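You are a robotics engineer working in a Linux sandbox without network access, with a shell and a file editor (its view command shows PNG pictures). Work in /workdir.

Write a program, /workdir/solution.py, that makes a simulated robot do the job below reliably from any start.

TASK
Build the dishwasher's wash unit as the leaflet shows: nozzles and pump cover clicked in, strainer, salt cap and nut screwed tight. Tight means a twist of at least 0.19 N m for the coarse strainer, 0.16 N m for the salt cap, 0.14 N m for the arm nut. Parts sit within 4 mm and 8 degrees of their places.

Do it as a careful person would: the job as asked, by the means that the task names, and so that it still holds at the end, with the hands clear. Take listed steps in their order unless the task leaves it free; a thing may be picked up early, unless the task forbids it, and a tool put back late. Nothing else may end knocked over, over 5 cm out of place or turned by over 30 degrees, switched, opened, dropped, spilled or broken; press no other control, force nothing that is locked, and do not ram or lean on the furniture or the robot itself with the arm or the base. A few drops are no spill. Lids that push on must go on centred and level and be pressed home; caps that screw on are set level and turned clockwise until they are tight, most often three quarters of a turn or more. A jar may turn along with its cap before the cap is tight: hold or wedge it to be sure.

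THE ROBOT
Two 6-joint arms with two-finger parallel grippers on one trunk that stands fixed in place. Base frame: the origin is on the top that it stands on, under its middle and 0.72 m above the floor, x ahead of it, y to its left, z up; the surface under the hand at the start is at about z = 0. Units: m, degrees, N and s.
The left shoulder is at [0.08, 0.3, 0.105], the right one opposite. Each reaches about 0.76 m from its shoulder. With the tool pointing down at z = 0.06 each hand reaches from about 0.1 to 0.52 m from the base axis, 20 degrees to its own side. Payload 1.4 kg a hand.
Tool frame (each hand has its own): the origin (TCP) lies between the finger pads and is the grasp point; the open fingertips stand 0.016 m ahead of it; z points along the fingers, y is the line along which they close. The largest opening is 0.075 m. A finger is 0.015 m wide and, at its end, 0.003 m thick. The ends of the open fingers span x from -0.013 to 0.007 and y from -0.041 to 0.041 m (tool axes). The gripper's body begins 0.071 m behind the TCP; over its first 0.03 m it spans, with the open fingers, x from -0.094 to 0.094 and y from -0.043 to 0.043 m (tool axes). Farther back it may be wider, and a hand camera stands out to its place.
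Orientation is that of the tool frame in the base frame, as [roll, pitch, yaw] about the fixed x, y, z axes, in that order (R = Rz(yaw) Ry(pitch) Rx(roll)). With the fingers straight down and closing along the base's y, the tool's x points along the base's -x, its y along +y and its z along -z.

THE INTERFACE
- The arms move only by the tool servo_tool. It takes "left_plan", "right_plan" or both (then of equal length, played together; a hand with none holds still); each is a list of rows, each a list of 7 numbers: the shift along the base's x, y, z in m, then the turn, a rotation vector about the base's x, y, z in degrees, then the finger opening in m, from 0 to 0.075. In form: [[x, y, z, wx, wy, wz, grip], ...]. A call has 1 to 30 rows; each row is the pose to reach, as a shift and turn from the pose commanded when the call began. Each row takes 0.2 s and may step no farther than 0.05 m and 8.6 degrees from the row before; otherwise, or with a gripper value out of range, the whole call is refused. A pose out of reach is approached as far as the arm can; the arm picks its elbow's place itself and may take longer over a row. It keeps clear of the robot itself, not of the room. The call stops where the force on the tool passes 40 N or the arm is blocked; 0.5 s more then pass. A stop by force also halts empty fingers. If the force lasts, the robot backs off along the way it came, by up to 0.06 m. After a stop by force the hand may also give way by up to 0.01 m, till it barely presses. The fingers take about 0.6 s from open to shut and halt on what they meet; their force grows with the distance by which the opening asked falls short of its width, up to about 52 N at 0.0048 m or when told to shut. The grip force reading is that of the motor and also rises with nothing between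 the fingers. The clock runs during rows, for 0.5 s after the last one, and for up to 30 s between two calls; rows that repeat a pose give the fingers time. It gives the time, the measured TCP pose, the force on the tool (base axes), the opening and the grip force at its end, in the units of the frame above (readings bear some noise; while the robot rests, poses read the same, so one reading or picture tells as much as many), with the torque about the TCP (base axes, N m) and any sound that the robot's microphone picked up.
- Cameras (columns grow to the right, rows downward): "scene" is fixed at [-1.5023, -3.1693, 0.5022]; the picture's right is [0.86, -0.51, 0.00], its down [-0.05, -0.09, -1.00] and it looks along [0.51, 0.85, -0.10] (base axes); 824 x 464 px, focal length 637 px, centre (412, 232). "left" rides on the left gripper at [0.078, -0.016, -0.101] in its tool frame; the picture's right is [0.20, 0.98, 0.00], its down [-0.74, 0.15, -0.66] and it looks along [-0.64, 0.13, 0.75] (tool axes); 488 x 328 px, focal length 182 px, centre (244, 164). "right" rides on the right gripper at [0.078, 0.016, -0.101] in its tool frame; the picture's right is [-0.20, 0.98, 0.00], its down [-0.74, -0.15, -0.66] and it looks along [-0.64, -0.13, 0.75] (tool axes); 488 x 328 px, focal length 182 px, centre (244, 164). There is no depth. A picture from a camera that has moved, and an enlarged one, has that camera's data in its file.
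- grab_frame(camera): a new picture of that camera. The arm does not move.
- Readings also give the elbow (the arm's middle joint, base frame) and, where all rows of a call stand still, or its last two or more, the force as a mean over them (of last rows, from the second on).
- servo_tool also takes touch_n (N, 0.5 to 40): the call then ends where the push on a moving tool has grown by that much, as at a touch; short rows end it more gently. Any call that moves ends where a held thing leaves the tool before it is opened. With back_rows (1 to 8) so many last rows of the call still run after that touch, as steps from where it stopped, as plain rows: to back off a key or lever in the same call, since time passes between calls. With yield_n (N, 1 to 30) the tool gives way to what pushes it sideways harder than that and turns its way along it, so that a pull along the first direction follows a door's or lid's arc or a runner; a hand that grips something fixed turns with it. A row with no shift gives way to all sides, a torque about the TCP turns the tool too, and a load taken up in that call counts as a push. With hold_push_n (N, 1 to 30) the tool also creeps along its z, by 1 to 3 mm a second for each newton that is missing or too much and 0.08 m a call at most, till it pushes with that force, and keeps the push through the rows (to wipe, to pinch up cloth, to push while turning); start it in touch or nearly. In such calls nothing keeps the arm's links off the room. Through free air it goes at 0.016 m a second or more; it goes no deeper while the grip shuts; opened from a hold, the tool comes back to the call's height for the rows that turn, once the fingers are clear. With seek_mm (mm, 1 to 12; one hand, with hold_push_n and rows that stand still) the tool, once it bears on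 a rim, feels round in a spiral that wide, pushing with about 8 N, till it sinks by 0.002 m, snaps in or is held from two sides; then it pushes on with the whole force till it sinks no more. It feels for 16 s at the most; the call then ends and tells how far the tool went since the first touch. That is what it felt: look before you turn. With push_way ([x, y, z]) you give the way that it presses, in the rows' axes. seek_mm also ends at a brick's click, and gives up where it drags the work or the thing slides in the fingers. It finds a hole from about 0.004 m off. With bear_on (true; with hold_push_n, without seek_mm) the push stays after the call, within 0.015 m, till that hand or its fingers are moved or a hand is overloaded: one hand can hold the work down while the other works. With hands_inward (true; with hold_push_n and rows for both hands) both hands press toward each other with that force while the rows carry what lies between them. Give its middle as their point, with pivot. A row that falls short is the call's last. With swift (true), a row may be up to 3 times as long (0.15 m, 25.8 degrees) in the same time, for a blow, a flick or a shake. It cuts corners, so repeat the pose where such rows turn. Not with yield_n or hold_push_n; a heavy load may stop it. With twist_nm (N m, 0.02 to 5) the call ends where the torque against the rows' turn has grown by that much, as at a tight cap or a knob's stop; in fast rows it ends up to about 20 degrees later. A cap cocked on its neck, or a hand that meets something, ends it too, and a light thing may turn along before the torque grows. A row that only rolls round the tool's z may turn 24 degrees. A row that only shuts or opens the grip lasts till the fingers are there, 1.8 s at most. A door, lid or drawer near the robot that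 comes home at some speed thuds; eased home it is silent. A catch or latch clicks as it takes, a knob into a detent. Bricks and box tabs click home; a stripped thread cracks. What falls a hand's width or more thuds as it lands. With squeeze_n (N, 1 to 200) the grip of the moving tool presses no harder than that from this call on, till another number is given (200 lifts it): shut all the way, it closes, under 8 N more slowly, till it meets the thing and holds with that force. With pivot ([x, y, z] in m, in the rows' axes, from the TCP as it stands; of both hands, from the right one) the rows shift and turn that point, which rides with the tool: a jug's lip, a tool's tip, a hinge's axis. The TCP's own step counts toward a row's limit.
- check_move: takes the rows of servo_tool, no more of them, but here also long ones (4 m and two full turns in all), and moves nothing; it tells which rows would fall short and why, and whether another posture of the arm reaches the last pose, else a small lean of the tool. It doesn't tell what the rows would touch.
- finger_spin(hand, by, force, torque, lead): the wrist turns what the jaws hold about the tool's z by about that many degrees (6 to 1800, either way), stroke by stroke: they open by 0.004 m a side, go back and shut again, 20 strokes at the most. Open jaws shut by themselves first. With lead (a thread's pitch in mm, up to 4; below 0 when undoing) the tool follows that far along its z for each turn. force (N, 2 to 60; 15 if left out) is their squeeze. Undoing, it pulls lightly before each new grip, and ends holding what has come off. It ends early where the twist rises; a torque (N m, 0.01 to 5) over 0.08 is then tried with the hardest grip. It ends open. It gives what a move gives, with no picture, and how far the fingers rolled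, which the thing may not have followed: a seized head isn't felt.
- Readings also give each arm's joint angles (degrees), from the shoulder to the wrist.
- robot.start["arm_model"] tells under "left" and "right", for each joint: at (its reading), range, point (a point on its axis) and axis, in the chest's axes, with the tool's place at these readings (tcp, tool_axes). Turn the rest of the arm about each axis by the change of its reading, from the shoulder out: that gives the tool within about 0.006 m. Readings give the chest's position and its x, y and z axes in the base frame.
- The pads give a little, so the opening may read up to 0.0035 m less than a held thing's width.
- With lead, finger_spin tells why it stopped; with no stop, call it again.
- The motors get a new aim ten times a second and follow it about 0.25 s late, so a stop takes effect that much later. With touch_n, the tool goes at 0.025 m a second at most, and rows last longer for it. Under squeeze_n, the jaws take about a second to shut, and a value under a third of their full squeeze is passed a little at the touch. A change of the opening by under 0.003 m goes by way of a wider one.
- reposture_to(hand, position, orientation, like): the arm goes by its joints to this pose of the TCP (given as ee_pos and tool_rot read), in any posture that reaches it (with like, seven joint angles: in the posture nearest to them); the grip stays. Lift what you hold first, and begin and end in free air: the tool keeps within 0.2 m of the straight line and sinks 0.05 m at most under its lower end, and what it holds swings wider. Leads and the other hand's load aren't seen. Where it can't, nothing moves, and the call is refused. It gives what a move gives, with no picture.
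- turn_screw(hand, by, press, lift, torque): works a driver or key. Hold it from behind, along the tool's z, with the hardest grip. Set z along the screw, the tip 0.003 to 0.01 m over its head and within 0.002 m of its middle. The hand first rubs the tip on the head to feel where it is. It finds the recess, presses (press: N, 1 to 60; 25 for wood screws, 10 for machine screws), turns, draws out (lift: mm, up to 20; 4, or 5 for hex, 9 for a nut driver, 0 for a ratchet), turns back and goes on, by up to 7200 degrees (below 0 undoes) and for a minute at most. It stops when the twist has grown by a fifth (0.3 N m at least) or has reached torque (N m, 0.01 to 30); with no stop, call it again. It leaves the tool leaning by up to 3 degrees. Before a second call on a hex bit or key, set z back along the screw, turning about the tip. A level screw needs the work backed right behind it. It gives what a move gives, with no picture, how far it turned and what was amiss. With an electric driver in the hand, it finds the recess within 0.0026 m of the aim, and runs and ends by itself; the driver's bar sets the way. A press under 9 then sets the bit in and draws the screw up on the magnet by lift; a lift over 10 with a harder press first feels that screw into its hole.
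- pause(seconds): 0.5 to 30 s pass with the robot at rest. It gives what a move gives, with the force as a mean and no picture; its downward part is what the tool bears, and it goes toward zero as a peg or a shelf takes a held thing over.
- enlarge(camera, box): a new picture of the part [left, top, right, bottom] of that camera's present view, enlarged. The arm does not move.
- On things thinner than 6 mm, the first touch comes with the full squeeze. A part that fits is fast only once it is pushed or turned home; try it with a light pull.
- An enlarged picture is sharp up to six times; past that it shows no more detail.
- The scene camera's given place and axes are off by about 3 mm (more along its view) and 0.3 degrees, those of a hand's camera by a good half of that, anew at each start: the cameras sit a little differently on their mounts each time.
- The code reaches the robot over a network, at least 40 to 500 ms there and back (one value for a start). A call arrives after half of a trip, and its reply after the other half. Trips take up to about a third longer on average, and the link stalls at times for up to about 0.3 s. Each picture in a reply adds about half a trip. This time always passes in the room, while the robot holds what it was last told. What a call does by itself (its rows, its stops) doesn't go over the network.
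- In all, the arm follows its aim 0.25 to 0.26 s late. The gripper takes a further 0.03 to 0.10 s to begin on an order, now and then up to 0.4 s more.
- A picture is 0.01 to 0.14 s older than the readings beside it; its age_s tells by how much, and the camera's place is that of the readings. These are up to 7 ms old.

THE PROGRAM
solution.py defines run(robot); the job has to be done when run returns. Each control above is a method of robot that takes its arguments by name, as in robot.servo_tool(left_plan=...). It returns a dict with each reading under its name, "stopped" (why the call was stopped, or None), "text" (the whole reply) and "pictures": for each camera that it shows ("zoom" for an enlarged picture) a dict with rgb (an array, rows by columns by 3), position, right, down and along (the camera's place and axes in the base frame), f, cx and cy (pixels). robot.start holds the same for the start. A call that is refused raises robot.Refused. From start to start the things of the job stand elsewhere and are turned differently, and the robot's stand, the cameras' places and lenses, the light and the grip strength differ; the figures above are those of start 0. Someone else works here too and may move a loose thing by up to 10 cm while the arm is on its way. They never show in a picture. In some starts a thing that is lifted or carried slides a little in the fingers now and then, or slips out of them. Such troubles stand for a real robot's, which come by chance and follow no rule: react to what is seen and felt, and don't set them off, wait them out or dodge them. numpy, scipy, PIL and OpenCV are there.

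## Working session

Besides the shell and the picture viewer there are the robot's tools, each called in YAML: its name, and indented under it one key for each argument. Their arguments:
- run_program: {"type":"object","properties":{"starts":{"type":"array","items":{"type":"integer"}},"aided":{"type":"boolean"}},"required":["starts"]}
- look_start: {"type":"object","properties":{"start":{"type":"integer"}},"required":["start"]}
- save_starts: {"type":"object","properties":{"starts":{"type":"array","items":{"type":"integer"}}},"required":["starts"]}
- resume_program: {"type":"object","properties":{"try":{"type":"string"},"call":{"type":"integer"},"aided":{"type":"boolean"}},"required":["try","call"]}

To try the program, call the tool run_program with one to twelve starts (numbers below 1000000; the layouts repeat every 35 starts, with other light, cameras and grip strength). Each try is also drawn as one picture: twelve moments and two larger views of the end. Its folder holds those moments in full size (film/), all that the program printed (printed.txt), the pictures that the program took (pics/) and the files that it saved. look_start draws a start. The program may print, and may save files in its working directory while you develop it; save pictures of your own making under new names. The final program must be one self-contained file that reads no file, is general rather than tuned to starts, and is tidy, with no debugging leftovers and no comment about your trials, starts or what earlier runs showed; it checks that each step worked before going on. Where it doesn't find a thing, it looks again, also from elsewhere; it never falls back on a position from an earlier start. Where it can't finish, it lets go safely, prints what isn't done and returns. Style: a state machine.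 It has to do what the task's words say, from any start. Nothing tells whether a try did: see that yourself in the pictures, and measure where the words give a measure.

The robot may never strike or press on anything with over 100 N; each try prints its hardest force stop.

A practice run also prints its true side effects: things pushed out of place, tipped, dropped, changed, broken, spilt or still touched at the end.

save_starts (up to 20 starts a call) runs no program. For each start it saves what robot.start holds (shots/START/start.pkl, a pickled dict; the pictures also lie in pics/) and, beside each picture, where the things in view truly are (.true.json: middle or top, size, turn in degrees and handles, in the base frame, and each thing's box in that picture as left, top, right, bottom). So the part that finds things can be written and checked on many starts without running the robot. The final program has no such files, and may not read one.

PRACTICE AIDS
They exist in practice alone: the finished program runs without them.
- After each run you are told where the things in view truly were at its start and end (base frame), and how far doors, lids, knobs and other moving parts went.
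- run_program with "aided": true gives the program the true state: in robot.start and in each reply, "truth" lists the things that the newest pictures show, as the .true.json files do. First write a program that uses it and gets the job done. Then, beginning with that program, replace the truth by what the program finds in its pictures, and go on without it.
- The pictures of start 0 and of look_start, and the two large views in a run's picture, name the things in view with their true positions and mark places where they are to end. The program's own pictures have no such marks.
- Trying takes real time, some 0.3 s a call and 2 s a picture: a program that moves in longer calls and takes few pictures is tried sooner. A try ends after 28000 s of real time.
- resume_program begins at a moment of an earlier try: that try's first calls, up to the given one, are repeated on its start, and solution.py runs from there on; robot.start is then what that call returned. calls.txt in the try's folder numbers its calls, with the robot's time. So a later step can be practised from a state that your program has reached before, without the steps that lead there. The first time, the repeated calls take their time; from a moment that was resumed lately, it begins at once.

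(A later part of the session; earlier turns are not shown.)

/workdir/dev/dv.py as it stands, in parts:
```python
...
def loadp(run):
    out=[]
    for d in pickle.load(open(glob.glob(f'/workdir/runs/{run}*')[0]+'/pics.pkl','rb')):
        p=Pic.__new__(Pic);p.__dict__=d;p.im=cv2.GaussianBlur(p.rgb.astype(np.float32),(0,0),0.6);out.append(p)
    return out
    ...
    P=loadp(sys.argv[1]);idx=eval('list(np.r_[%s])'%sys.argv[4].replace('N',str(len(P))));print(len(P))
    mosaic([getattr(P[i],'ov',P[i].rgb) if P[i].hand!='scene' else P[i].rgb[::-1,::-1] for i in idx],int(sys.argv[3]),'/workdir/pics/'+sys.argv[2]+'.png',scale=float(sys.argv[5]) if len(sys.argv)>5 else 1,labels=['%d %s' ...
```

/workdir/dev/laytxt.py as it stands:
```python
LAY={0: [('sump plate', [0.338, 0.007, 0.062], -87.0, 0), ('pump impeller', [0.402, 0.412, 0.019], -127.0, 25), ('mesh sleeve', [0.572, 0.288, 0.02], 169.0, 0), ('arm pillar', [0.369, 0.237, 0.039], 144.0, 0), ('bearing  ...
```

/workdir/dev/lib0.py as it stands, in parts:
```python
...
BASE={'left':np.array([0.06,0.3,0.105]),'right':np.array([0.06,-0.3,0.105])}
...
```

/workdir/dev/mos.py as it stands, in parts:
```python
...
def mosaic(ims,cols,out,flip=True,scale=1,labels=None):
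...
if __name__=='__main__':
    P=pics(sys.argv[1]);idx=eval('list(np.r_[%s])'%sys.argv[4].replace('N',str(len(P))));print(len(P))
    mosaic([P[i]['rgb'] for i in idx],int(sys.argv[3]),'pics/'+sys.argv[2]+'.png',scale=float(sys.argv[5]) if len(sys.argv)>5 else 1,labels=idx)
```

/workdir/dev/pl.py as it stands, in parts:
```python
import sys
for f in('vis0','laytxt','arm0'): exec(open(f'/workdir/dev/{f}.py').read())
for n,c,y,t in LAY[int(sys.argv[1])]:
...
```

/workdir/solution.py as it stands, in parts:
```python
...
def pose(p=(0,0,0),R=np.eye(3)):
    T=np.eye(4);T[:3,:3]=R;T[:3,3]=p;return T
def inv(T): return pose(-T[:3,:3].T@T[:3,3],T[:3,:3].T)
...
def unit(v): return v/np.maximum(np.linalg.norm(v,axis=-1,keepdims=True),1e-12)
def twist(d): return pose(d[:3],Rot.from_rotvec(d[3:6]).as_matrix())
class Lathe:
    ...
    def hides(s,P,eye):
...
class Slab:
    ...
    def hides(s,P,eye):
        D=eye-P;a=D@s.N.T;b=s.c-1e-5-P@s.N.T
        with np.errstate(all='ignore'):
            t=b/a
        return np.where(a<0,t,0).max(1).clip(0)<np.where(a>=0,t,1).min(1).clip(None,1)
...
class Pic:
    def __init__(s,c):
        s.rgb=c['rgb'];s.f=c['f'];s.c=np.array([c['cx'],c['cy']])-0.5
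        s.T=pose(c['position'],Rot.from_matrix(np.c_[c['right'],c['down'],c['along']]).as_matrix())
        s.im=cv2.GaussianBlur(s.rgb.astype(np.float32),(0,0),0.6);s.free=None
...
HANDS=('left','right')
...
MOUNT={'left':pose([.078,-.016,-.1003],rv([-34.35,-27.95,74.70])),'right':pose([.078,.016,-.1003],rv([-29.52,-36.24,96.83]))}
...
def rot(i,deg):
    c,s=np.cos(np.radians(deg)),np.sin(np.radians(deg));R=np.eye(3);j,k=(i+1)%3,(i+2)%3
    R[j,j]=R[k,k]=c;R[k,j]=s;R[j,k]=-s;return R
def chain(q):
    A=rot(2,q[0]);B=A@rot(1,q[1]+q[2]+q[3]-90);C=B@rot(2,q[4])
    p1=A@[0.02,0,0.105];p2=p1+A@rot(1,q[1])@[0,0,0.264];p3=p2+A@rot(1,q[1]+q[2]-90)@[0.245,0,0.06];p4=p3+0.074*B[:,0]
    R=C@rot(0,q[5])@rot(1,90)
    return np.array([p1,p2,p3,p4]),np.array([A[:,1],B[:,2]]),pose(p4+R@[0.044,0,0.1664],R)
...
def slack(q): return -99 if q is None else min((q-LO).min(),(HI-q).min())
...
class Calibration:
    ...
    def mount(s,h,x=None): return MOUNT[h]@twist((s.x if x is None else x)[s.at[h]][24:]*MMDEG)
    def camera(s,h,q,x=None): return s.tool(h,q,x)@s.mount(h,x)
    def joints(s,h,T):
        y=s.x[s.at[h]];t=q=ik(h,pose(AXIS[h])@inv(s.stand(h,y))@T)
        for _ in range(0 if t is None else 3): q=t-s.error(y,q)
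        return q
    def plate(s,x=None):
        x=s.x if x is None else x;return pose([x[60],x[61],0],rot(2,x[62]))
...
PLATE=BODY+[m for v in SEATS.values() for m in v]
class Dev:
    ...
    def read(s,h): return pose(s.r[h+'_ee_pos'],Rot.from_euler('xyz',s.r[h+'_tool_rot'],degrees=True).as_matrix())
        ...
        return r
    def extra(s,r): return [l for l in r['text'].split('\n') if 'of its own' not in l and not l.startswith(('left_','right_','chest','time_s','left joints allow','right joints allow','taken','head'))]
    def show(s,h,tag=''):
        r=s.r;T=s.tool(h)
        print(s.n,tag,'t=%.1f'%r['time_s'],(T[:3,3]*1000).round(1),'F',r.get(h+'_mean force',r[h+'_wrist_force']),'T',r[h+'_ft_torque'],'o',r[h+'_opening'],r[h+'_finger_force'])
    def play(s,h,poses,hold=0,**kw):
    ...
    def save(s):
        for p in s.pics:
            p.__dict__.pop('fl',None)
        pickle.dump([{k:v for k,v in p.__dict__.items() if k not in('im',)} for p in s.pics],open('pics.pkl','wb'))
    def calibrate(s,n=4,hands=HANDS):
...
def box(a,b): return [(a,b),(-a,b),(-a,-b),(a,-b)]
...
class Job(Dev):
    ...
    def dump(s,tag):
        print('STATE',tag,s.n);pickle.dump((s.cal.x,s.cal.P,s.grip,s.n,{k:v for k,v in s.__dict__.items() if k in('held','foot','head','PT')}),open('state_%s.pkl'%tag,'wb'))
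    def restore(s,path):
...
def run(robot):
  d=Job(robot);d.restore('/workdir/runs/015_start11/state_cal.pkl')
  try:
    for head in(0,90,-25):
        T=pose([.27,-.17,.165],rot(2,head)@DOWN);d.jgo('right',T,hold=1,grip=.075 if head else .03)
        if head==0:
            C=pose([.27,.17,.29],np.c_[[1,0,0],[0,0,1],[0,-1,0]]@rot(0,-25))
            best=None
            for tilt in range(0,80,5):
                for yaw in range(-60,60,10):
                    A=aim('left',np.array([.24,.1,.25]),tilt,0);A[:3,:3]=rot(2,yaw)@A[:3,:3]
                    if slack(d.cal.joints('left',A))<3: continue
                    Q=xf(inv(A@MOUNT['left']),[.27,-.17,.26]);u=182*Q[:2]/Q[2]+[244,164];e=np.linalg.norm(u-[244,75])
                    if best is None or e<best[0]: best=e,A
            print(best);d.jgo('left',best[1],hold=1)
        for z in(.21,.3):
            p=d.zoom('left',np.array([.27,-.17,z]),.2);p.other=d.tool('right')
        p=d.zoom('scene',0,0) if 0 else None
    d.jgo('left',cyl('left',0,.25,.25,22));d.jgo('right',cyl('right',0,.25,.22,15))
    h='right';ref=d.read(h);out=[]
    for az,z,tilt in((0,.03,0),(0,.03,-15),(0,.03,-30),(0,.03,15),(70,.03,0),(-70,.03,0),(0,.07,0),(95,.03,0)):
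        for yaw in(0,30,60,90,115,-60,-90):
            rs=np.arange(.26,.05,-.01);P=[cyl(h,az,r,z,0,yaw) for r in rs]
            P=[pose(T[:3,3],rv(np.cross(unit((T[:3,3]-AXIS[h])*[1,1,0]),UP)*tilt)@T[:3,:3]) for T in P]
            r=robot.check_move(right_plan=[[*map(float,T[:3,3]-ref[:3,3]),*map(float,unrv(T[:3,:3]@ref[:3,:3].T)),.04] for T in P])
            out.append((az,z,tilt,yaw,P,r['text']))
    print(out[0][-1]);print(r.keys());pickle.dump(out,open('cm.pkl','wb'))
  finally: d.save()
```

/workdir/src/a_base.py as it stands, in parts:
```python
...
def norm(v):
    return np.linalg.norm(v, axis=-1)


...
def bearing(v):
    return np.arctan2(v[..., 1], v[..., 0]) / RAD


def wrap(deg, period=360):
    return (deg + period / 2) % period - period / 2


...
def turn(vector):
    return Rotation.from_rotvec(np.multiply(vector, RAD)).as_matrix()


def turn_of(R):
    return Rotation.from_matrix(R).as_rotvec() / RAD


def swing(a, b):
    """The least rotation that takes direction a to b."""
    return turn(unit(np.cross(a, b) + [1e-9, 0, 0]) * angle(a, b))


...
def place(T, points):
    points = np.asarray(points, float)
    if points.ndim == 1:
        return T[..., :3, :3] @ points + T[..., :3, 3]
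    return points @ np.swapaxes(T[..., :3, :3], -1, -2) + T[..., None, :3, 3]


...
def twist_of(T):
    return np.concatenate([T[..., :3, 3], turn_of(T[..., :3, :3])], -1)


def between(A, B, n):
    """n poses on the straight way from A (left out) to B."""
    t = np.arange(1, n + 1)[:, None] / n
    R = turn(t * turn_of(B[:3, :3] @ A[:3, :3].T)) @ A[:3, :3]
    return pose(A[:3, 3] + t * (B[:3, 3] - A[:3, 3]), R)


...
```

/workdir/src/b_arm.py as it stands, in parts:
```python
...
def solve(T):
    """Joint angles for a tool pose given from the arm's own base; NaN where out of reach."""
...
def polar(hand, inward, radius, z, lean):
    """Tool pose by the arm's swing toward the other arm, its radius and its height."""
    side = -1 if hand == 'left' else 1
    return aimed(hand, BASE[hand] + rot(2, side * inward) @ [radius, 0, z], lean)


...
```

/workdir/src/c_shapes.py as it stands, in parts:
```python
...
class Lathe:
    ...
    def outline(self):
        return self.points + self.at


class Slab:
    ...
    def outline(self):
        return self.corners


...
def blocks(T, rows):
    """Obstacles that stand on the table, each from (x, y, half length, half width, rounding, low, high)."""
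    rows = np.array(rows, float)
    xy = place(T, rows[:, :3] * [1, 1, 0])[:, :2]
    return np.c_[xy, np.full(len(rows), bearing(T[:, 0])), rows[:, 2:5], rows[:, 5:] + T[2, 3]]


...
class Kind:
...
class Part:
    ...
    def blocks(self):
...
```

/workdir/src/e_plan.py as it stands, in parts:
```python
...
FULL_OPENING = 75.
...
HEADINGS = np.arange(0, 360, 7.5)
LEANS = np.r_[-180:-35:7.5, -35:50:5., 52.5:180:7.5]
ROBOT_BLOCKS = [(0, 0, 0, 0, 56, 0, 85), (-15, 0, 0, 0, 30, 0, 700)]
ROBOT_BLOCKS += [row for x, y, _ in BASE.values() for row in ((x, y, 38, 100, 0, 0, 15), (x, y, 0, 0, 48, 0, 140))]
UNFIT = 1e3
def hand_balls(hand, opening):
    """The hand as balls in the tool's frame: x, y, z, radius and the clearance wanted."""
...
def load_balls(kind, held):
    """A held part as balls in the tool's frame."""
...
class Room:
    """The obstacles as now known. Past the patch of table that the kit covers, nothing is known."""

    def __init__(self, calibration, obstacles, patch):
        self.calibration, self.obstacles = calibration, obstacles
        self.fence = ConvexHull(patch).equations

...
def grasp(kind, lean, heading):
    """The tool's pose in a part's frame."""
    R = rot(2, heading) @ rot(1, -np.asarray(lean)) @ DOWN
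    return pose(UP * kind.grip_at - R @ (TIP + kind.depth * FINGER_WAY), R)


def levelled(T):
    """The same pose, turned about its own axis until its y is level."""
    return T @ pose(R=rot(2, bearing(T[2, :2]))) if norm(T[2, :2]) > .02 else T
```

```bash
cd /workdir/src; cat > d_vision.py <<'E'
# ---------------------------------------------------------------- fitting shapes to pictures

FRAME, FOCAL = np.array([488, 328]), 182.


def hand_pieces(opening):
    """Convex pieces of the hand that its own camera sees."""
    knee = [(9.5, 0, -15), (9.5, 6.5, -15), (-30, 0, -15), (-30, 6.5, -15)]
    finger = [np.array([(7.5, 0, 16), (7.5, 2.2, 16), (-2.5, 0, 16), (-2.5, 2.2, 16)] + knee),
              np.array(knee + [(11, 24, -55), (11, 24, -71), (10, 4.5, -71), (-62, 3, -71), (-62, 24, -71)])]
    body = np.array([(x, y, z) for x in (-60, 9) for y in (-50, 50) for z in (-64, -95)])
    return [(piece + [0, opening / 2, 0]) * [1, side, 1] for side in (1, -1) for piece in finger] + [body]


class Picture:
    """A hand camera's picture, with the pixels that neither the hand nor other known things cover."""

    def __init__(self, data, hand, opening, calibration):
        self.rgb, self.f, self.centre = data['rgb'], data['f'], np.array([data['cx'], data['cy']]) - .5
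        self.hand, self.calibration = hand, calibration
        axes = Rotation.from_matrix(np.c_[data['right'], data['down'], data['along']]).as_matrix()
        self.q = solve(pose(1e3 * np.array(data['position']) - BASE[hand], axes) @ inv(MOUNT[hand]))
        self.smooth = cv2.GaussianBlur(self.rgb.astype(np.float32), (0, 0), .6)
        self.free, self.fields = np.ones(self.rgb.shape[:2], bool), {}
        self.relocate()
        self.cover([place(self.tool, piece) for piece in hand_pieces(opening)], 1 + 2.5 * self.f / FOCAL)

    def relocate(self):
        self.tool = self.calibration.tool(self.hand, self.q)
        self.pose = self.tool @ self.calibration.mount(self.hand)

    def project(self, Q):
        return self.centre + self.f * Q[..., :2] / np.maximum(Q[..., 2:], 1)

    def pixel(self, points):
        return self.project(place(inv(self.pose), points))

    def ray(self, pixels):
        flat = (np.asarray(pixels, float) - self.centre) / self.f
        return unit(np.concatenate([flat, np.ones_like(flat[..., :1])], -1)) @ self.pose[:3, :3].T

    def at_height(self, pixels, z):
        ray = self.ray(pixels)
        return self.pose[:3, 3] + ray * (z - self.pose[2, 3]) / np.minimum(ray[..., 2:], -1e-3)

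    def silhouette(self, pieces):
        mask = np.zeros(self.free.shape, np.uint8)
        for points in pieces:
            Q = place(inv(self.pose), points)
            if Q[:, 2].max() > 10:
                corners = np.round(self.project(Q).clip(-2e4, 2e4) * 16).astype(np.int32)
                cv2.fillConvexPoly(mask, cv2.convexHull(corners), 1, 8, 4)
        return mask

    def cover(self, pieces, margin=3):
        self.free = self.free & (cv2.distanceTransform(1 - self.silhouette(pieces), cv2.DIST_L2, 3) > margin)
        self.fields = {}

    def shows(self, Q, border=3):
        u = self.project(Q)
        shown = (Q[:, 2] > 20) & (u > border).all(1) & (u < np.array(self.free.shape[::-1]) - border - 1).all(1)
        shown[shown] = self.free[u[shown, 1].astype(int), u[shown, 0].astype(int)]
        return shown

    def field(self, blur):
        """Edge directions as doubled angles, blurred."""
        if not self.fields:
            gx, gy = cv2.Sobel(self.smooth, -1, 1, 0) / 8, cv2.Sobel(self.smooth, -1, 0, 1) / 8
            xx, xy, yy = (gx * gx).sum(2), (gx * gy).sum(2), (gy * gy).sum(2)
            self.fields[0] = np.dstack([xx - yy, 2 * xy]) * (self.free / (xx + yy + 60))[..., None].astype(np.float32)
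        if blur not in self.fields:
            self.fields[blur] = cv2.GaussianBlur(self.fields[0], (0, 0), blur)
        return self.fields[blur]

    def edges(self, shapes, T):
        """A thing's edge points in view: in its frame, in the camera's, and their normals in the picture."""
        view = inv(self.pose) @ T
        eye = inv(view)[:3, 3]
        points, tangents = (np.vstack(a) for a in zip(*(shape.edges(eye) for shape in shapes)))
        shown = self.shows(place(view, points))
        for shape in shapes:
            shown[shown] = ~shape.hides(points[shown], eye)
        Q, t = place(view, points[shown]), tangents[shown] @ view[:3, :3].T
        along = unit(t[:, :2] * Q[:, 2:] - Q[:, :2] * t[:, 2:])
        return points[shown], Q, np.c_[-along[:, 1], along[:, 0]]

    def match(self, Q, normals, reach):
        """Offset to the likeliest edge along each normal, and the trust in it."""
        steps = np.arange(-reach - 2, reach + 3)
        line = self.project(Q)[:, None] + steps[:, None] * normals[:, None]
        across = (normals[:, ::-1] * [1, -1])[:, None]
        colours = sum(cv2.remap(self.smooth, (line + k * across).astype(np.float32), None, cv2.INTER_CUBIC,
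                                borderMode=cv2.BORDER_REPLICATE) for k in (-1, 0, 1)) / 3
        slope = norm(colours[:, 2:] - colours[:, :-2]) / 2
        mid, steps = slope[:, 1:-1], steps[2:-2]
        peaks = (mid >= slope[:, :-2]) & (mid >= slope[:, 2:])
        score = peaks * mid / (mid + 4) * np.exp(-(steps / reach) ** 2)
        i, j = np.arange(len(Q)), score.argmax(1)
        a, b, c = slope[i, j], slope[i, j + 1], slope[i, j + 2]
        offsets = (steps[j] + .5 * (a - c) / np.minimum(a - 2 * b + c, -1e-6)).clip(-reach, reach)
        return offsets, np.where(score[i, j] > 0, b * b / (b * b + 25), 0)


def pieces(shapes, T):
    return [place(T, shape.outline()) for shape in shapes]


def spread(sigmas, centre=(0, 0, 0)):
    """Covariance of a twist, from its spreads about a centre."""
    A = np.eye(6)
    A[:3, 3:] = np.cross(centre, np.eye(3)).T * RAD
    return A @ np.diag(np.square(sigmas)) @ A.T


def search(picture, shapes, T, covariance, draws=900):
    """Coarse pose: draws poses round T and narrows in on those whose edges lie on the picture's."""
    points, Q, normals = picture.edges(shapes, T)
    if len(points) < 12:
        return T
    rng, view = np.random.default_rng(0), inv(picture.pose) @ T
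    keep = rng.permutation(len(points))[:200]
    points, (nx, ny) = points[keep], normals[keep].T
    doubled = np.c_[nx * nx - ny * ny, 2 * nx * ny]
    root = np.linalg.cholesky(covariance + 1e-9 * np.eye(6))
    z = rng.normal(size=(3 * draws, 6))
    scatter = picture.project(place(view @ twist(z[:50] @ root.T), points)).std(0).mean()
    for blur in np.geomspace(np.clip(scatter / 4, 1.5, 8), 1.2, 5).round(1):
        u = picture.project(place(view @ twist(z @ root.T), points)).astype(np.float32)
        score = (cv2.remap(picture.field(blur), u, None, cv2.INTER_LINEAR) * doubled).sum(2).mean(1)
        best = z[np.argsort(.003 * (z * z).sum(1) - score)[:40]]
        z = best[rng.integers(0, 40, draws)]
        z = z + .6 * rng.multivariate_normal(np.zeros(6), np.cov(best.T) + 1e-4 * np.eye(6), draws)
        z[0] = best[0]
    return T @ twist(best[0] @ root.T)


def fit(pictures, shapes, guess, covariance, coarse=True, reaches=(5, 4, 3, 2, 2)):
    """The pose that lays a thing's edges on the pictures', and the share of its edges that are found."""
    T = search(pictures[0], shapes, guess, covariance) if coarse else guess
    stiffness = np.linalg.inv(covariance + 1e-8 * np.eye(6))
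    for reach in reaches:
        rows = []
        for picture in pictures:
            points, Q, normals = picture.edges(shapes, T)
            if len(points):
                g = np.c_[normals, -(normals * Q[:, :2]).sum(1) / Q[:, 2]] * picture.f / Q[:, 2:]
                g = g @ picture.pose[:3, :3].T @ T[:3, :3]
                rows.append((np.c_[g, np.cross(points, g) * RAD], *picture.match(Q, normals, reach)))
        if sum(len(row[1]) for row in rows) < 12:
            return T, 0.
        J, offsets, trust = (np.concatenate(a) for a in zip(*rows))
        moved, step = twist_of(inv(guess) @ T), np.zeros(6)
        for _ in range(4):
            w = trust / (1 + ((offsets - J @ step) / (.3 * reach)) ** 2)
            step = np.linalg.solve(J.T @ (J * w[:, None]) + stiffness, J.T @ (w * offsets) - stiffness @ moved)
        T = T @ twist(step)
    for picture in pictures: picture.__dict__.setdefault('drawn', []).append(picture.project(picture.edges(shapes, T)[1]))  #dbg
    return T, (trust * (abs(offsets - J @ step) < 1)).mean()


E
cat > f_hand.py <<'E'
# ---------------------------------------------------------------- the hands

class Trouble(Exception):
    """A step did not go as meant."""


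class Link:
    """The robot and its newest readings."""

    def __init__(self, robot):
        self.robot, self.readings = robot, robot.start
        self.calls, self.pictures, self.truth = 0, [], {}  #dbg

    def call(self, name, **arguments):
        try:
            reply = getattr(self.robot, name)(**arguments)
        except self.robot.Refused as refusal:
            raise Trouble(f'{name} was refused: {refusal}')
        if 'left_ee_pos' in reply:
            self.readings = reply
        watch(self, name, arguments, reply)  #dbg
        return reply


class Hand:
    def __init__(self, name, link, calibration):
        self.name, self.link, self.calibration = name, link, calibration
        self.jaws = FULL_OPENING
        self.load, self.held = None, None

    def reading(self, what):
        return self.link.readings[f'{self.name}_{what}']

    @property
    def read_pose(self):
        R = Rotation.from_euler('xyz', self.reading('tool_rot'), degrees=True).as_matrix()
        return pose(1e3 * np.array(self.reading('ee_pos')), R)

    @property
    def q(self):
        return solve(pose(-BASE[self.name]) @ self.read_pose)

    @property
    def tool(self):
        return self.calibration.tool(self.name, self.q)

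    @property
    def opening(self):
        return 1e3 * self.reading('opening')

    def balls(self, opening=None):
        if self.load is None:
            return hand_balls(self.name, self.opening if opening is None else opening)
        return np.vstack([hand_balls(self.name, self.load.kind.width), load_balls(self.load.kind, self.held)])

    def as_read(self, poses):
        q = self.calibration.joints(self.name, np.array(poses))
        if np.isnan(q).any():
            raise Trouble('a pose is out of reach')
        return pose(BASE[self.name]) @ chain(q)[2]

    def rows(self, poses, origin):
        shifts, turns = (poses[:, :3, 3] - origin[:3, 3]) / 1e3, turn_of(poses[:, :3, :3] @ origin[:3, :3].T)
        return {self.name + '_plan': np.c_[shifts, turns, np.full(len(poses), self.jaws / 1e3)].tolist()}

    def follow(self, poses, step=46., swing=8.2, hold=0, **options):
        """Runs through tool poses in rows no longer than step and swing."""
        origin = self.read_pose
        path = [origin]
        for T in self.as_read(poses):
            last = path[-1]
            count = max(norm(T[:3, 3] - last[:3, 3]) / step, norm(turn_of(T[:3, :3] @ last[:3, :3].T)) / swing)
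            path += list(between(last, T, max(1, int(np.ceil(count)))))
        path = np.array(path[1:] + path[-1:] * hold)
        while True:
            reply = self.link.call('servo_tool', **self.rows(path[:30], origin), **options)
            if reply['stopped'] or len(path) <= 30:
                return reply
            origin, path = path[29], path[30:]

    def shift(self, way, **options):
        return self.follow([pose(way) @ self.tool], **options)

    def settle(self, T, within=.7, tries=3):
        """Nudges the tool till it stands over T."""
        for _ in range(tries):
            if norm((T - self.tool)[:2, 3]) > within or abs((T - self.tool)[2, 3]) > 2 * within:
                self.follow([T])

    def set_jaws(self, opening, hold=0, **options):
        self.jaws = min(opening, FULL_OPENING)
        return self.follow([self.tool], hold=hold, **options)

    def allowed(self, poses):
        """Whether the robot would let the arm take these poses."""
        reply = self.link.call('check_move', **self.rows(self.as_read(poses), self.read_pose))
        return 'fall short' not in reply['text']

    def snap(self, point=None, size=None):
        """A picture; with a point, an enlarged one that spans `size` round it."""
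        if point is None:
            reply = self.link.call('grab_frame', camera=self.name)
        else:
            Q = place(inv(self.calibration.camera(self.name, self.q)), point)
            depth = max(Q[2], 1)
            span = np.clip(size * FOCAL * norm(Q) / depth ** 2, 55, FRAME[1]) * FRAME / FRAME[1]
            corner = np.clip(FRAME / 2 + FOCAL * Q[:2] / depth - span / 2, 0, FRAME - span)
            reply = self.link.call('enlarge', camera=self.name, box=np.r_[corner, corner + span].astype(int).tolist())
        picture = Picture(next(iter(reply['pictures'].values())), self.name, self.opening, self.calibration)
        picture.call = self.link.calls; self.link.pictures.append(picture)  #dbg
        return picture

    def raised(self, T, z):
        """The pose over T at a height, leaning outward as far as the reach needs."""
        outward = unit((T[:3, 3] - BASE[self.name]) * [1, 1, 0])
        leans = np.arange(0, 60, 3.)[:, None] * np.cross(outward, UP)
        poses = pose([T[0, 3], T[1, 3], max(z, T[2, 3])], turn(leans) @ T[:3, :3])
        free = slack(self.calibration.joints(self.name, poses))
        return T if z <= T[2, 3] or free.max() < 3 else poses[np.argmax(free >= 3)]

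    def sweep(self, A, B):
        """Poses from A to B with all joints turning evenly, about a row apart."""
        qa, qb = self.calibration.joints(self.name, np.array([A, B]))
        if np.isnan(qa + qb).any():
            raise Trouble('a pose is out of reach')
        fine = self.calibration.tool(self.name, np.linspace(qa, qb, 80))
        steps = twist_of(inv(fine[:-1]) @ fine[1:])
        rows = np.r_[0, np.cumsum(np.maximum(norm(steps[:, :3]) / 42, norm(steps[:, 3:]) / 7.6))]
        t = np.interp(np.linspace(0, rows[-1], int(rows[-1]) + 2)[1:], rows, np.linspace(0, 1, 80))
        return self.calibration.tool(self.name, qa + t[:, None] * (qb - qa))

    def route(self, goal, room, opening=None):
        """The best way to a pose: up, across and down again."""
        start, balls = self.tool, self.balls(opening)
        wide, options = balls + [0, 0, 0, 10, 0], []
        for z in 0, 70, 100, 130, 160, 190, 220, 250:
            if z and z <= min(start[2, 3], goal[2, 3]):
                continue
            A, B = self.raised(start, z), self.raised(goal, z)
            across = self.sweep(A, B)
            dense = np.concatenate([between(P, Q, 3) for P, Q in zip([A, *across], across)])
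            ends = np.concatenate([between(start, A, 5), between(B, goal, 5)])
            away = np.minimum(norm(dense[:, :3, 3] - start[:3, 3]), norm(dense[:, :3, 3] - goal[:3, 3])) > 25
            cost = room.cost(self.name, np.concatenate([ends, dense[~away]]), balls).max()
            cost += room.cost(self.name, dense[away], wide).max(initial=0) + z / 250
            options.append((cost, ([] if A is start else [A]) + list(across) + ([] if B is goal else [goal])))
        return min(options, key=lambda option: option[0])

    def travel(self, goal, room, opening=None):
        cost, path = self.route(goal, room, opening)
        log('travel', self.name, 'cost %.1f' % cost, 'top %.0f' % max(T[2, 3] for T in path))  #dbg
        if opening is not None:
            self.jaws = opening
        reply = self.follow(path, hold=1)
        if reply['stopped']:
            raise Trouble(f"the {self.name} hand was stopped: {reply['stopped']}")


E
sed -i 's/(x, y, 38, 100, 0, 0, 15), (x, y, 0, 0, 48, 0, 140)/(x, y, 45, 106, 0, 0, 22), (x, y, 0, 0, 58, 0, 140)/' e_plan.py
cat > ../dev/hook.py <<'E'
import pickle,time as _time
np.set_printoptions(precision=2,suppress=True,linewidth=220)
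_L=[None]
def log(*a):
    l=_L[0];print('%d|%.0f'%(l.calls,l.readings['time_s']) if l else '',*[np.round(x,1) if isinstance(x,np.ndarray) else '%.2f'%x if isinstance(x,float) else x for x in a])
def watch(link,name,args,r):
    _L[0]=link;link.calls+=1
    for t in r.get('truth') or []: link.truth.setdefault(t['name'],[]);link.truth[t['name']]=[u for u in link.truth[t['name']] if u['call']==link.calls or ('nozzle' in t['name'] and 'board' not in t['name'] and np.linalg.norm(np.subtract(u['centre'],t['centre']))>.01)]+[dict(t,call=link.calls)]
    ex=[l for l in r['text'].split('\n') if 'of its own' not in l and not l.startswith(('left_','right_','chest','time_s','left joints allow','right joints allow','taken','head'))]
    if (ex or r['stopped']) and name!='check_move': log(' #',name,r['stopped'] or '',' / '.join(ex)[:300])
def save(link):
    out=[]
    for p in link.pictures:
        d={k:v for k,v in p.__dict__.items() if k not in('smooth','fields','calibration','rgb','free') and not k.startswith('_')}
        d['png']=cv2.imencode('.png',p.rgb)[1];d['free']=np.packbits(p.free);d['shape']=p.free.shape;out.append(d)
    pickle.dump(out,open('pics.pkl','wb'))
def show(h,tag=''):
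    r=h.link.readings;n=h.name
    log(tag,h.tool[:3,3],'F',np.array(r.get(n+'_mean force',r[n+'_wrist_force'])),'T',r[n+'_ft_torque'],'o %.1f'%h.opening,r[n+'_finger_force'])
E
cat > ../dev/v.py <<'E'
# usage: v.py RUN out cols idx [scale]  (idx over pictures; prefix c for call numbers range a:b)
import sys,glob,pickle,cv2,numpy as np;sys.path.insert(0,'/workdir/dev')
from mos import mosaic
P=pickle.load(open(glob.glob(f'/workdir/runs/{sys.argv[1]}*')[0]+'/pics.pkl','rb'));a=sys.argv[4]
if a[0]=='c': C=set(eval('list(np.r_[%s])'%a[1:]));idx=[i for i,p in enumerate(P) if p['call'] in C]
else: idx=eval('list(np.r_[%s])'%a.replace('N',str(len(P))))
ims=[]
for i in idx:
    im=cv2.imdecode(P[i]['png'],1)
    if 'raw' not in sys.argv:
      for U,col in zip(P[i].get('drawn',[])[::-1][:3],((0,255,0),(255,0,255),(0,255,255))):
        for u in U: cv2.circle(im,(int(u[0]*16),int(u[1]*16)),10,col,-1,cv2.LINE_AA,4)
    ims.append(im)
print(len(P),len(ims));mosaic(ims,int(sys.argv[3]),'/workdir/pics/'+sys.argv[2]+'.png',scale=float(sys.argv[5]) if len(sys.argv)>5 else 1,labels=['%d c%d'%(i,P[i]['call']) for i in idx])
E
cat > ../dev/x0.py <<'E'
SEAT_XY=lambda k:np.array([*k.seat,0.])
class X:
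    def __init__(s,robot):
        s.link=Link(robot);_L[0]=s.link;s.cal=Calibration();s.H={h:Hand(h,s.link,s.cal) for h in HANDS};s.parts=[];s.boards=[]
    def load(s,n):
        K={k.name:k for k in KINDS}
        for name,c,yaw,tilt in LAY[n]:
            c=np.array(c)*1000
            if name in K: s.parts.append(Part(K[name],pose(c-K[name].middle,rot(2,yaw))))
            if 'board' in name and 'hoop' not in name: s.boards.append(blocks(pose(c*[1,1,0],rot(2,yaw)),NOZZLE_BOARD_BLOCKS if 'nozzle' in name else SUMP_BOARD_BLOCKS))
    def dump(s,tag):
        log('STATE',tag,s.link.calls);pickle.dump((s.cal.x,s.cal.P,s.link.calls,[(p.kind.name,p.pose,p.seated) for p in s.parts],s.boards,{h:(H.jaws,H.load and s.parts.index(H.load),H.held) for h,H in s.H.items()},getattr(s,'foot',0)),open('state_%s.pkl'%tag,'wb'))
    def restore(s,path):
        import glob;K={k.name:k for k in KINDS}
        s.cal.x,s.cal.P,s.link.calls,P,s.boards,H,s.foot=pickle.load(open(glob.glob('/workdir/runs/'+path)[0],'rb'));s.parts=[Part(K[n],T,z) for n,T,z in P]
        for h,(j,l,held) in H.items(): s.H[h].jaws=j;s.H[h].load=None if l is None else s.parts[l];s.H[h].held=held
    def part(s,kind): return [p for p in s.parts if p.kind is kind and not p.seated][0]
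    def room(s,h,skip=None):
        O=[blocks(np.eye(4),ROBOT_BLOCKS),blocks(s.cal.plate(),PLATE_BLOCKS),*s.boards]
        patch=[place(pose([*r[:2],0],rot(2,r[2])),[(*c,0) for c in box(r[3]+r[5],r[4]+r[5])])[:,:2] for r in np.vstack(O+[p.blocks() for p in s.parts])]
        O+=[p.blocks() for p in s.parts if p is not skip and p is not h.load]
        return Room(s.cal,np.vstack(O),np.vstack(patch))
    def park(s,h): h.travel(polar(h.name,0,230,200,12),s.room(h))
    def tables(s,h,p,target,leans=LEANS[abs(LEANS)<=45]):
        k=p.kind;room=s.room(h,p);G=grasp(k,leans[:,None],HEADINGS);B=hand_balls(h.name,min(75,k.width+14))
        P=levelled(p.pose)@G if k is not WASH_ARM else p.pose@G
        a=room.cost(h.name,P,B)+UNFIT*(slack(s.cal.joints(h.name,pose(UP*30)@P))<2)
        if k in(WASH_ARM,): a=a+UNFIT*(abs(wrap(HEADINGS,180))>1)
        b=room.cost(h.name,pose(target+UP*k.home)@G,B)+room.cost(h.name,pose(target+UP*(k.mouth+12))@G,B)
        return G,P,a,b,leans
    def pick(s,h,p,target,lean=None,squeeze=25):
        k=p.kind;G,P,a,b,leans=s.tables(h,p,target);tot=a.min(1)+b.min(1)+((leans-8)/30)**2;i=tot.argmin() if lean is None else abs(leans-lean).argmin()
        for j in np.argsort(a[i])[:10]:
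            if h.allowed([P[i,j]]): break
        log('plan',k.name,h.name,'lean',leans[i],'head',HEADINGS[j],a[i,j],b[i].min());T=P[i,j];g=inv(p.pose)@T
        h.travel(pose(UP*30)@T,s.room(h),75)
        pic=h.snap(p.middle,max(k.height,2*k.radius)*1.3+14 if k is not WASH_ARM else 200)
        O,q=fit([pic],k.shapes,p.pose,spread((3,3,1.5,1,1,3),k.middle));log('pick fit',q,twist_of(inv(p.pose)@O),s.true(k,p.middle));p.pose=O
        if q<.3: raise Trouble('gone')
        T=O@g;h.jaws=min(75,k.width+14);h.follow([pose(UP*12)@T],hold=2);h.follow([T],step=8);h.settle(T,1,1);h.set_jaws(0,squeeze_n=squeeze);show(h,'shut')
        h.load,h.held=p,inv(h.tool)@O;h.shift(UP*25,step=13)
    def true(s,k,near):
        c=s.link.truth.get(k.name)
        if not c: return None
        t=min(c,key=lambda t:norm(np.array(t['centre'])*1000-near));return (np.array(t['centre'])*1000).round().tolist(),t['yaw'],t['tilt'],t['call']
    def inhand(s,h):
        k=h.load.kind;pic=h.snap(place(h.tool@h.held,k.middle),max(k.height,2*k.radius)*1.3+8 if k is not WASH_ARM else 200);c=UP*k.grip_at
        O,q=fit([pic],k.shapes,pic.tool@h.held,spread((1.5,1.5,1.5,3,3,2),c));H=inv(pic.tool)@O
        log('held',q,'move',place(H,c)-place(h.held,c),turn_of(H[:3,:3]@h.held[:3,:3].T),'at',place(H,c));h.held=H
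    def holding(s,h,foot,head):
        """tool poses with the held part upright"""
        R=h.held[:3,:3].T;R=rot(2,head-bearing(-R[:,0]))@R;return pose(foot-R@h.held[:3,3],R)
    def hover(s,h,target,head=None):
        k=h.load.kind;room=s.room(h);B=hand_balls(h.name,min(75,k.width+12))
        if head is None:
            c=room.cost(h.name,s.holding(h,target+UP*k.home,HEADINGS),B)+room.cost(h.name,s.holding(h,target+UP*(k.mouth+12),HEADINGS),B if k is not WASH_ARM else h.balls());head=HEADINGS[c.argmin()];log('head',head,c.min(),'ok',HEADINGS[c<c.min()+2])
        s.head=head;h.travel(s.holding(h,target+UP*(k.mouth+12),head),room);s.inhand(h)
        pics=[h.snap(target+UP*k.mouth,90),h.snap()];P=s.cal.plate()
        for pic in pics: pic.cover(pieces(k.shapes,pic.tool@h.held)+[x for p in s.parts if p.seated and (k.seat or p.kind is not WASH_ARM) for x in pieces(p.kind.shapes,p.pose)])
        if k.seat:
            c=np.array([*k.seat,k.mouth]);T,q=fit(pics,PLATE,P,spread((2,2,2,.4,.4,.5),c),False,(8,6,4,3,2,2));s.foot=place(T,c)-UP*k.mouth
        else:
            A=[p for p in s.parts if p.kind is WASH_ARM][0];c=place(inv(A.pose),target+UP*k.mouth);T,q=fit(pics,WASH_ARM.shapes,A.pose,spread((2,2,2,.6,.6,1),c));s.foot=place(T,c)-UP*k.mouth
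        log('seat',q,s.foot-target)
    def at(s,h,z,dh=0): return s.holding(h,s.foot+UP*z,s.head+dh)
    def where(s,h,tag=''):
        O=h.tool@h.held;show(h,'%s foot %s tilt %s head %.1f'%(tag,(O[:3,3]-s.foot).round(1),(O[:2,2]/RAD).round(1),bearing(-(swing(O[:3,2],UP)@h.tool[:3,0]))))
    def descend(s,h,extra=2,step=4):
        k=h.load.kind;h.follow([s.at(h,k.mouth+5)]);h.settle(s.at(h,k.mouth+2.5));s.where(h,'near')
        h.follow([s.at(h,k.home-extra)],step=step,hold=2);s.where(h,'down')
    def release(s,h):
        p=h.load;k=p.kind;p.pose=pose(s.foot+UP*k.home,rot(2,bearing((h.tool@h.held)[:,0])));p.seated=True;h.set_jaws(k.width+12,hold=2);h.load=None
        h.follow([h.raised(h.tool,h.tool[2,3]+35)],step=15);h.snap(p.middle,90);log('true',s.true(k,p.middle),'want',p.middle,'plate',s.true(Kind('sump plate',*[0]*9),p.middle))
    def target(s,k): return place(s.cal.plate(),SEAT_XY(k))
    def put(s,hn,k,**kw):
        h=s.H[hn];s.pick(h,s.part(k),s.target(k),**kw);s.inhand(h);s.hover(h,s.target(k));s.descend(h);s.release(h)
E
cat > ../dev/x1.py <<'E'
def run(robot):
  d=X(robot)
  try:
    x,P,_,n,_=pickle.load(open('/workdir/runs/015_start11/state_cal.pkl','rb'));S=np.r_[[1]*60,1000,1000,1];d.cal.x=x*S;d.cal.P=P*np.outer(S,S);d.link.calls=n;d.load(11)
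    L=d.H['left']
    d.put('left',IMPELLER)
    d.part(SLEEVE).pose=pose([317,264,8]) if 0 else d.part(SLEEVE).pose
    L.snap();t=d.true(SLEEVE,0*UP);log(t)
    L.travel(polar('left',0,200,150,5),d.room(L));L.snap();t=d.true(SLEEVE,0*UP);log(t);d.part(SLEEVE).pose=pose(np.array(t[0])-SLEEVE.middle)
    try: d.put('left',SLEEVE)
    except Trouble:
        L.snap();t=d.true(SLEEVE,0*UP);log(t);d.part(SLEEVE).pose=pose(np.array(t[0])-SLEEVE.middle);d.put('left',SLEEVE)
    d.put('left',CHECK_VALVE);d.dump('valve')
    k=STRAINER;d.pick(L,d.part(k),d.target(k),lean=0);d.inhand(L);d.hover(L,d.target(k));d.dump('strainer');d.descend(L,extra=0)
  finally: save(d.link)
E
cat > ../dev/mx.sh <<'E'
#!/bin/bash
cd /workdir; cat src/[a-f]_*.py dev/hook.py dev/laytxt.py dev/x0.py dev/$1.py > solution.py; python -c "exec(open('solution.py').read())"
E
chmod +x ../dev/mx.sh; ../dev/mx.sh x1
```

```text
(no output)
```

resume_program:
  try: "015_start11"
  call: 20
  aided: true

```text
start 11: the program crashed; ended at 39 s after 3 calls; force stops 0; side effects: none; picture: runs/017_start11/film.png
truly, at the start (base frame, m): sump plate middle [0.28, -0.041, 0.062], turned -91.0 degrees; check valve middle [0.311, 0.364, 0.023], turned 161.0 degrees; mesh sleeve middle [0.242, 0.323, 0.028], turned 152.0 degrees; arm pillar middle [0.532, 0.266, 0.031], turned 56.0 degrees; bearing ring middle [0.35, -0.29, 0.02], turned -90.0 degrees; wash arm middle [0.445, -0.03, 0.019], turned -90.0 degrees; thrust washer middle [0.35, -0.38, 0.018], turned -90.0 degrees; pump cover middle [0.125, 0.079, 0.017], turned 41.0 degrees; coarse strainer middle [0.433, 0.364, 0.038], turned -177.0 degrees; salt cap middle [0.381, 0.281, 0.019], turned 147.0 degrees; arm nut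 middle [0.138, -0.386, 0.011], turned 88.0 degrees; drive nozzle middle [0.467, -0.295, 0.011], turned 9.0 degrees; spray nozzle middle [0.321, -0.481, 0.011], turned -30.0 degrees; spray nozzle middle [0.516, -0.341, 0.011], turned -54.0 degrees; sump board middle [0.339, 0.276, 0.012], turned -88.0 degrees; nozzle board middle [0.33, -0.335, 0.01], turned -90.0 degrees
truly, at the end (base frame, m): sump plate middle [0.28, -0.041, 0.062], turned -91.0 degrees; check valve middle [0.311, 0.364, 0.023], turned 161.0 degrees; mesh sleeve middle [0.242, 0.323, 0.028], turned 152.0 degrees; arm pillar middle [0.532, 0.266, 0.031], turned 56.0 degrees; bearing ring middle [0.35, -0.29, 0.02], turned -90.0 degrees; wash arm middle [0.445, -0.03, 0.019], turned -90.0 degrees; thrust washer middle [0.35, -0.38, 0.018], turned -90.0 degrees; pump cover middle [0.125, 0.079, 0.017], turned 41.0 degrees; coarse strainer middle [0.433, 0.364, 0.038], turned -177.0 degrees; salt cap middle [0.381, 0.281, 0.019], turned 147.0 degrees; arm nut middle [0.138, -0.386, 0.011], turned 88.0 degrees; drive nozzle middle [0.467, -0.295, 0.011], turned 9.0 degrees; spray nozzle middle [0.321, -0.481, 0.011], turned -30.0 degrees; spray nozzle middle [0.516, -0.341, 0.011], turned -54.0 degrees; sump board middle [0.339, 0.276, 0.012], turned -88.0 degrees; nozzle board middle [0.33, -0.335, 0.01], turned -90.0 degrees
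21|34 plan pump impeller left lean 0.00 head 202.50 0.08 0.49
21|34 travel left cost 1.5 top 229
23|38 pick fit 0.029418815 [-0.8  0.1  0.3  0.2 -0.1  0. ] None
Traceback (most recent call last):
  File "solution.py", line 982, in run
    d.put('left',IMPELLER)
    ~~~~~^^^^^^^^^^^^^^^^^
  File "solution.py", line 976, in put
    h=s.H[hn];s.pick(h,s.part(k),s.target(k),**kw);s.inhand(h);s.hover(h,s.target(k));s.descend(h);s.release(h)
              ~~~~~~^^^^^^^^^^^^^^^^^^^^^^^^^^^^^^
  File "solution.py", line 939, in pick
    if q<.3: raise Trouble('gone')
             ^^^^^^^^^^^^^^^^^^^^^
<run_path>.Trouble: gone
```

```bash
cd /workdir; python dev/v.py 017 a 1 0; python -c "
import cv2;a=cv2.imread('runs/017_start11/film.png');print(a.shape)"; ls runs/017_start11/film; grep -n "" runs/015_start11/printed.txt | sed -n 1,16p
```

```text
1 1
(1000, 1280, 3)
00_31s.png
01_31s.png
02_31s.png
03_38s.png
04_38s.png
05_38s.png
06_38s.png
07_38s.png
08_38s.png
09_39s.png
10_39s.png
11_39s.png
1:/workdir/runs/015_start11 True
2:plate left 0.75 0.76 [10.9  5.5  2.8  1.2 -1.1  0.6]
3:plate left 0.75 0.79 [-0.4  0.2 -2.5 -0.1  0.1  0. ]
4:plate left 0.75 0.80 [ 0.4  0.2  1.4  0.2  0.2 -0.2]
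5:plate left 0.75 0.74 [ 0.5 -1.2 -1.  -0.  -0.3 -0.1]
6:plate right 0.68 0.80 [ 16.2  -8.9 -13.3  -3.7  -1.2  -1.3]
7:plate right 0.71 0.73 [-0.4  0.1 -1.  -0.2 -0.1 -0.2]
8:plate right 0.67 0.67 [-0.8 -1.9 -0.1 -0.1 -0.   0. ]
9:plate right 0.73 0.75 [-0.1 -0.7  0.3 -0.   0.   0.1]
10:STATE cal 20
11:pick mesh sleeve q 0.05 [-2.1 -0.4  0.4  0.8  0.2  0. ]
12:27 shut [-0.6 -0.  -0.5] t=47.0 [244.8 321.8  43.7] F [-0.18, -0.04, -0.1] T [-0.01, 0.0, -0.04] o 0.0002 0.1
13:28 lifted t=48.2 [244.7 321.5  67.6] F [-0.3, 0.6, 0.2] T [-0.03, -0.02, -0.02] o 0.0002 0.1
14:held mesh sleeve q 0.07 move [-0.9 -0.2 -0.1] [-0.8  0.2  0. ] at [-0.3  1.   9.2] [-0.008 -0.017 -1.   ]
15:held mesh sleeve q 0.20 move [-0.1 -0.2 -0.1] [ 4.4  6.5 -0.1] at [-0.4  0.8  9. ] [-0.121  0.061 -0.991]
16:seat q 0.89 [-2.1 -0.4  0.5] [ 0.1  0.1 -0.2]
```

View /workdir/pics/a.png

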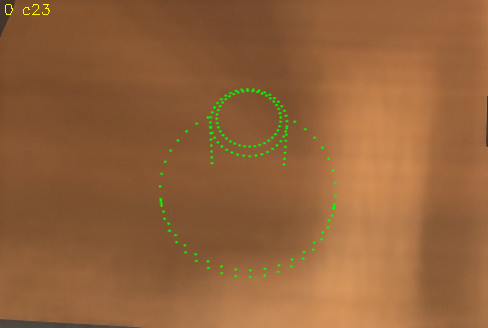

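```bash
cd /workdir; python - <<'E'
s=open('dev/x0.py').read()
s=s.replace("        if q<.3: raise Trouble('gone')\n","""        if q<.3:
            for az in(0,50,-40):
                c=s.link.calls;h.travel(polar(h.name,az+(1 if h.name=='right' else -1)*bearing(p.middle-BASE[h.name]),max(170,min(300,norm((p.middle-BASE[h.name])[:2])-40)),175,4),s.room(h));h.snap();t=s.true(k,p.middle)
                if t and t[3]>c: log('moved to',t);p.pose=pose(np.array(t[0])-k.middle,rot(2,t[1]));return s.pick(h,p,target,lean,squeeze)
            raise Trouble('gone')
""")
open('dev/x0.py','w').write(s)
s=open('dev/hook.py').read()
s=s.replace("isinstance(x,float)","isinstance(x,(float,np.floating))")
open('dev/hook.py','w').write(s)
E
cat > dev/x1.py <<'E'
def run(robot):
  d=X(robot)
  try:
    x,P,_,n,_=pickle.load(open('/workdir/runs/015_start11/state_cal.pkl','rb'));S=np.r_[[1]*60,1000,1000,1];d.cal.x=x*S;d.cal.P=P*np.outer(S,S);d.link.calls=n;d.load(11)
    L=d.H['left']
    for k in(IMPELLER,SLEEVE,CHECK_VALVE): d.put('left',k)
    d.dump('valve')
    k=STRAINER;d.pick(L,d.part(k),d.target(k),lean=0);d.inhand(L);d.hover(L,d.target(k));d.dump('strainer');d.descend(L,extra=0)
  finally: save(d.link)
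E
dev/mx.sh x1
```

```text
(no output)
```

resume_program:
  try: "015_start11"
  call: 20
  aided: true

```text
start 11: the program ran to its end; ended at 147 s after 78 calls; force stops 0; side effects: du strainer is still touched; picture: runs/018_start11/film.png
truly, at the start (base frame, m): sump plate middle [0.28, -0.041, 0.062], turned -91.0 degrees; check valve middle [0.311, 0.364, 0.023], turned 161.0 degrees; mesh sleeve middle [0.242, 0.323, 0.028], turned 152.0 degrees; arm pillar middle [0.532, 0.266, 0.031], turned 56.0 degrees; bearing ring middle [0.35, -0.29, 0.02], turned -90.0 degrees; wash arm middle [0.445, -0.03, 0.019], turned -90.0 degrees; thrust washer middle [0.35, -0.38, 0.018], turned -90.0 degrees; pump cover middle [0.125, 0.079, 0.017], turned 41.0 degrees; coarse strainer middle [0.433, 0.364, 0.038], turned -177.0 degrees; salt cap middle [0.381, 0.281, 0.019], turned 147.0 degrees; arm nut middle [0.138, -0.386, 0.011], turned 88.0 degrees; drive nozzle middle [0.467, -0.295, 0.011], turned 9.0 degrees; spray nozzle middle [0.321, -0.481, 0.011], turned -30.0 degrees; spray nozzle middle [0.516, -0.341, 0.011], turned -54.0 degrees; sump board middle [0.339, 0.276, 0.012], turned -88.0 degrees; nozzle board middle [0.33, -0.335, 0.01], turned -90.0 degrees
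truly, at the end (base frame, m): sump plate middle [0.28, -0.041, 0.062], turned -91.0 degrees; check valve middle [0.327, -0.116, 0.039], turned 143.0 degrees; pump impeller middle [0.329, 0.034, 0.036], turned -143.0 degrees; mesh sleeve middle [0.242, 0.042, 0.042], turned 140.0 degrees; arm pillar middle [0.532, 0.266, 0.031], turned 56.0 degrees; bearing ring middle [0.35, -0.29, 0.02], turned -90.0 degrees; wash arm middle [0.445, -0.03, 0.019], turned -90.0 degrees; thrust washer middle [0.35, -0.38, 0.018], turned -90.0 degrees; pump cover middle [0.125, 0.079, 0.017], turned 41.0 degrees; coarse strainer middle [0.241, 0.042, 0.057], turned -98.0 degrees; arm nut middle [0.138, -0.386, 0.011], turned 88.0 degrees; drive nozzle middle [0.467, -0.295, 0.011], turned 9.0 degrees; spray nozzle middle [0.321, -0.481, 0.011], turned -30.0 degrees; spray nozzle middle [0.516, -0.341, 0.011], turned -54.0 degrees; arm rest middle [0.445, -0.03, 0.006], turned -90.0 degrees; nozzle board middle [0.33, -0.335, 0.01], turned -90.0 degrees
70 move [-0.  -0.   0.1] [ 0.3 -0.1 -0.1] at [-2.2 -0.2  6.2]
56|83 seat 0.83 [-1.7 -0.4  0.3]
58|88 near foot [-0.1  0.8 34.3] tilt [ 0.  -0.2] head -59.7 [237.7  45.1  70. ] F [ 0.4 -1.   0.1] T [0.01, -0.01, 0.0] o 54.1 22.60
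59|90 down foot [-0.6 -0.2 23. ] tilt [-0.1  0.2] head -59.7 [237.1  44.4  58.7] F [-0.7  0.4  3.1] T [0.05, -0.01, -0.02] o 54.1 22.50
62|93 true ([242.0, 41.0, 42.0], 142.0, 0, 62) want [239.5  41.1  42.6] plate ([280.0, -41.0, 62.0], -91.0, 0, 62)
63|93 plan check valve left lean 20.00 head 180.00 0.00 0.19
63|93 travel left cost 0.5 top 102
65|98 pick fit 0.62 [ 5.2  0.9 -2.  -0.5 -1.4 -0. ] ([311.0, 364.0, 23.0], 161.0, 0, 65)
69|105 shut [302.2 365.6  40.5] F [-0.2 -0.1 -0.3] T [-0.01, -0.03, -0.04] o 10.9 21.90
71|106 held 0.65 move [-0.8 -0.2  1.3] [ 0.2 -6.1 -0.1] at [-2.   0.1 11.2]
71|106 head 322.50 0.37 ok [247.5 255.  262.5 270.  277.5 285.  292.5 300.  307.5 315.  322.5 330.  337.5 345.  352.5]
71|106 travel left cost 0.7 top 111
73|111 held 0.70 move [ 0.2 -0.2 -0.4] [-1.1 -0.9  0.3] at [-1.8 -0.2 10.8]
75|111 seat 0.82 [-1.3 -0.4  0.3]
79|117 near foot [-0.2  0.2 38.8] tilt [-0.1  0.2] head -37.7 [ 322.3 -114.    74.2] F [ 0.6  1.4 -1.1] T [-0.01, -0.02, 0.03] o 10.9 22.00
80|119 down foot [-0.2 -0.2 23.8] tilt [0.1 0.1] head -37.7 [ 322.4 -114.5   59.2] F [ 1.  -1.9  2.7] T [0.04, 0.01, -0.02] o 10.9 21.80
83|122 true ([327.0, -116.0, 39.0], 143.0, 0, 83) want [ 325.6 -117.1   37.9] plate ([280.0, -41.0, 62.0], -91.0, 0, 83)
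83|122 STATE valve 83
84|122 plan coarse strainer left lean 0.00 head 112.50 0.13 0.31
84|122 travel left cost 1.4 top 99
86|128 pick fit 0.58 [ 2.9  0.4 -4.3 -0.6 -0.3  0.9] ([433.0, 364.0, 38.0], -177.0, 0, 86)
89|133 shut [430.  363.3  55.6] F [ 0.1  0.  -0.1] T [0.03, 0.01, -0.03] o 56.9 20.40
91|134 held 0.49 move [-0.9 -0.2 -0.9] [-0.2  1.   0.5] at [-1.3 -0.1  9.3]
91|134 head 15.00 0.32 ok [  0.    7.5  15.   22.5  30.   37.5  45.   52.5  60.  187.5 195.  202.5 210.  217.5 225.  232.5 240.  247.5 270.  277.5 285.  292.5 300.  307.5 315.  322.5 345.  352.5]
91|134 travel left cost 2.0 top 132
93|139 held 0.60 move [ 0.3  0.2 -0.4] [0.1 0.3 0.3] at [-1.   0.1  9. ]
95|139 seat 0.94 [-1.8  0.  -0.1]
95|139 STATE strainer 95
97|143 near foot [ 0.1  0.2 65.1] tilt [ 0.1 -0.1] head 14.9 [238.4  41.3 114.9] F [-0.4 -0.1  0.6] T [0.02, -0.02, -0.03] o 56.9 21.10
98|147 down foot [-0.4 -1.1 27.1] tilt [-0.2  0.4] head 15.4 [237.6  40.4  76.9] F [ 0.3 -1.3  2.4] T [0.29, 0.07, 0.0] o 56.7 20.90
```

```bash
cd /workdir; cat > dev/x1.py <<'E'
def run(robot):
  d=X(robot)
  try:
    d.restore('018_start11/state_strainer.pkl');d.link.calls=98;h=d.H['left'];d.head=15.
    def z(): return (h.tool@h.held)[2,3]-d.foot[2]
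    tot=0;head=15
    for stroke in range(4):
        while head>-100:
            T=d.holding(h,d.foot+UP*(z()-2),head-20);r=h.follow([T],hold=2);head-=20;tot+=20;d.where(h,'%d'%tot)
            if 'crack' in r['text']: return
        z0=z();h.set_jaws(70,hold=1);h.follow([d.holding(h,d.foot+UP*(z0+1),a) for a in np.arange(head,41,7.)]);head=40;T=d.holding(h,d.foot+UP*z0,head);h.follow([T]);h.settle(T)
        h.snap(d.foot+UP*60,90);log(d.true(STRAINER,d.foot),d.true(Kind('sump plate',*[0]*9),d.foot));h.set_jaws(0,squeeze_n=200);d.where(h,'regrip')
  finally: save(d.link)
E
dev/mx.sh x1
```

```text
(no output)
```

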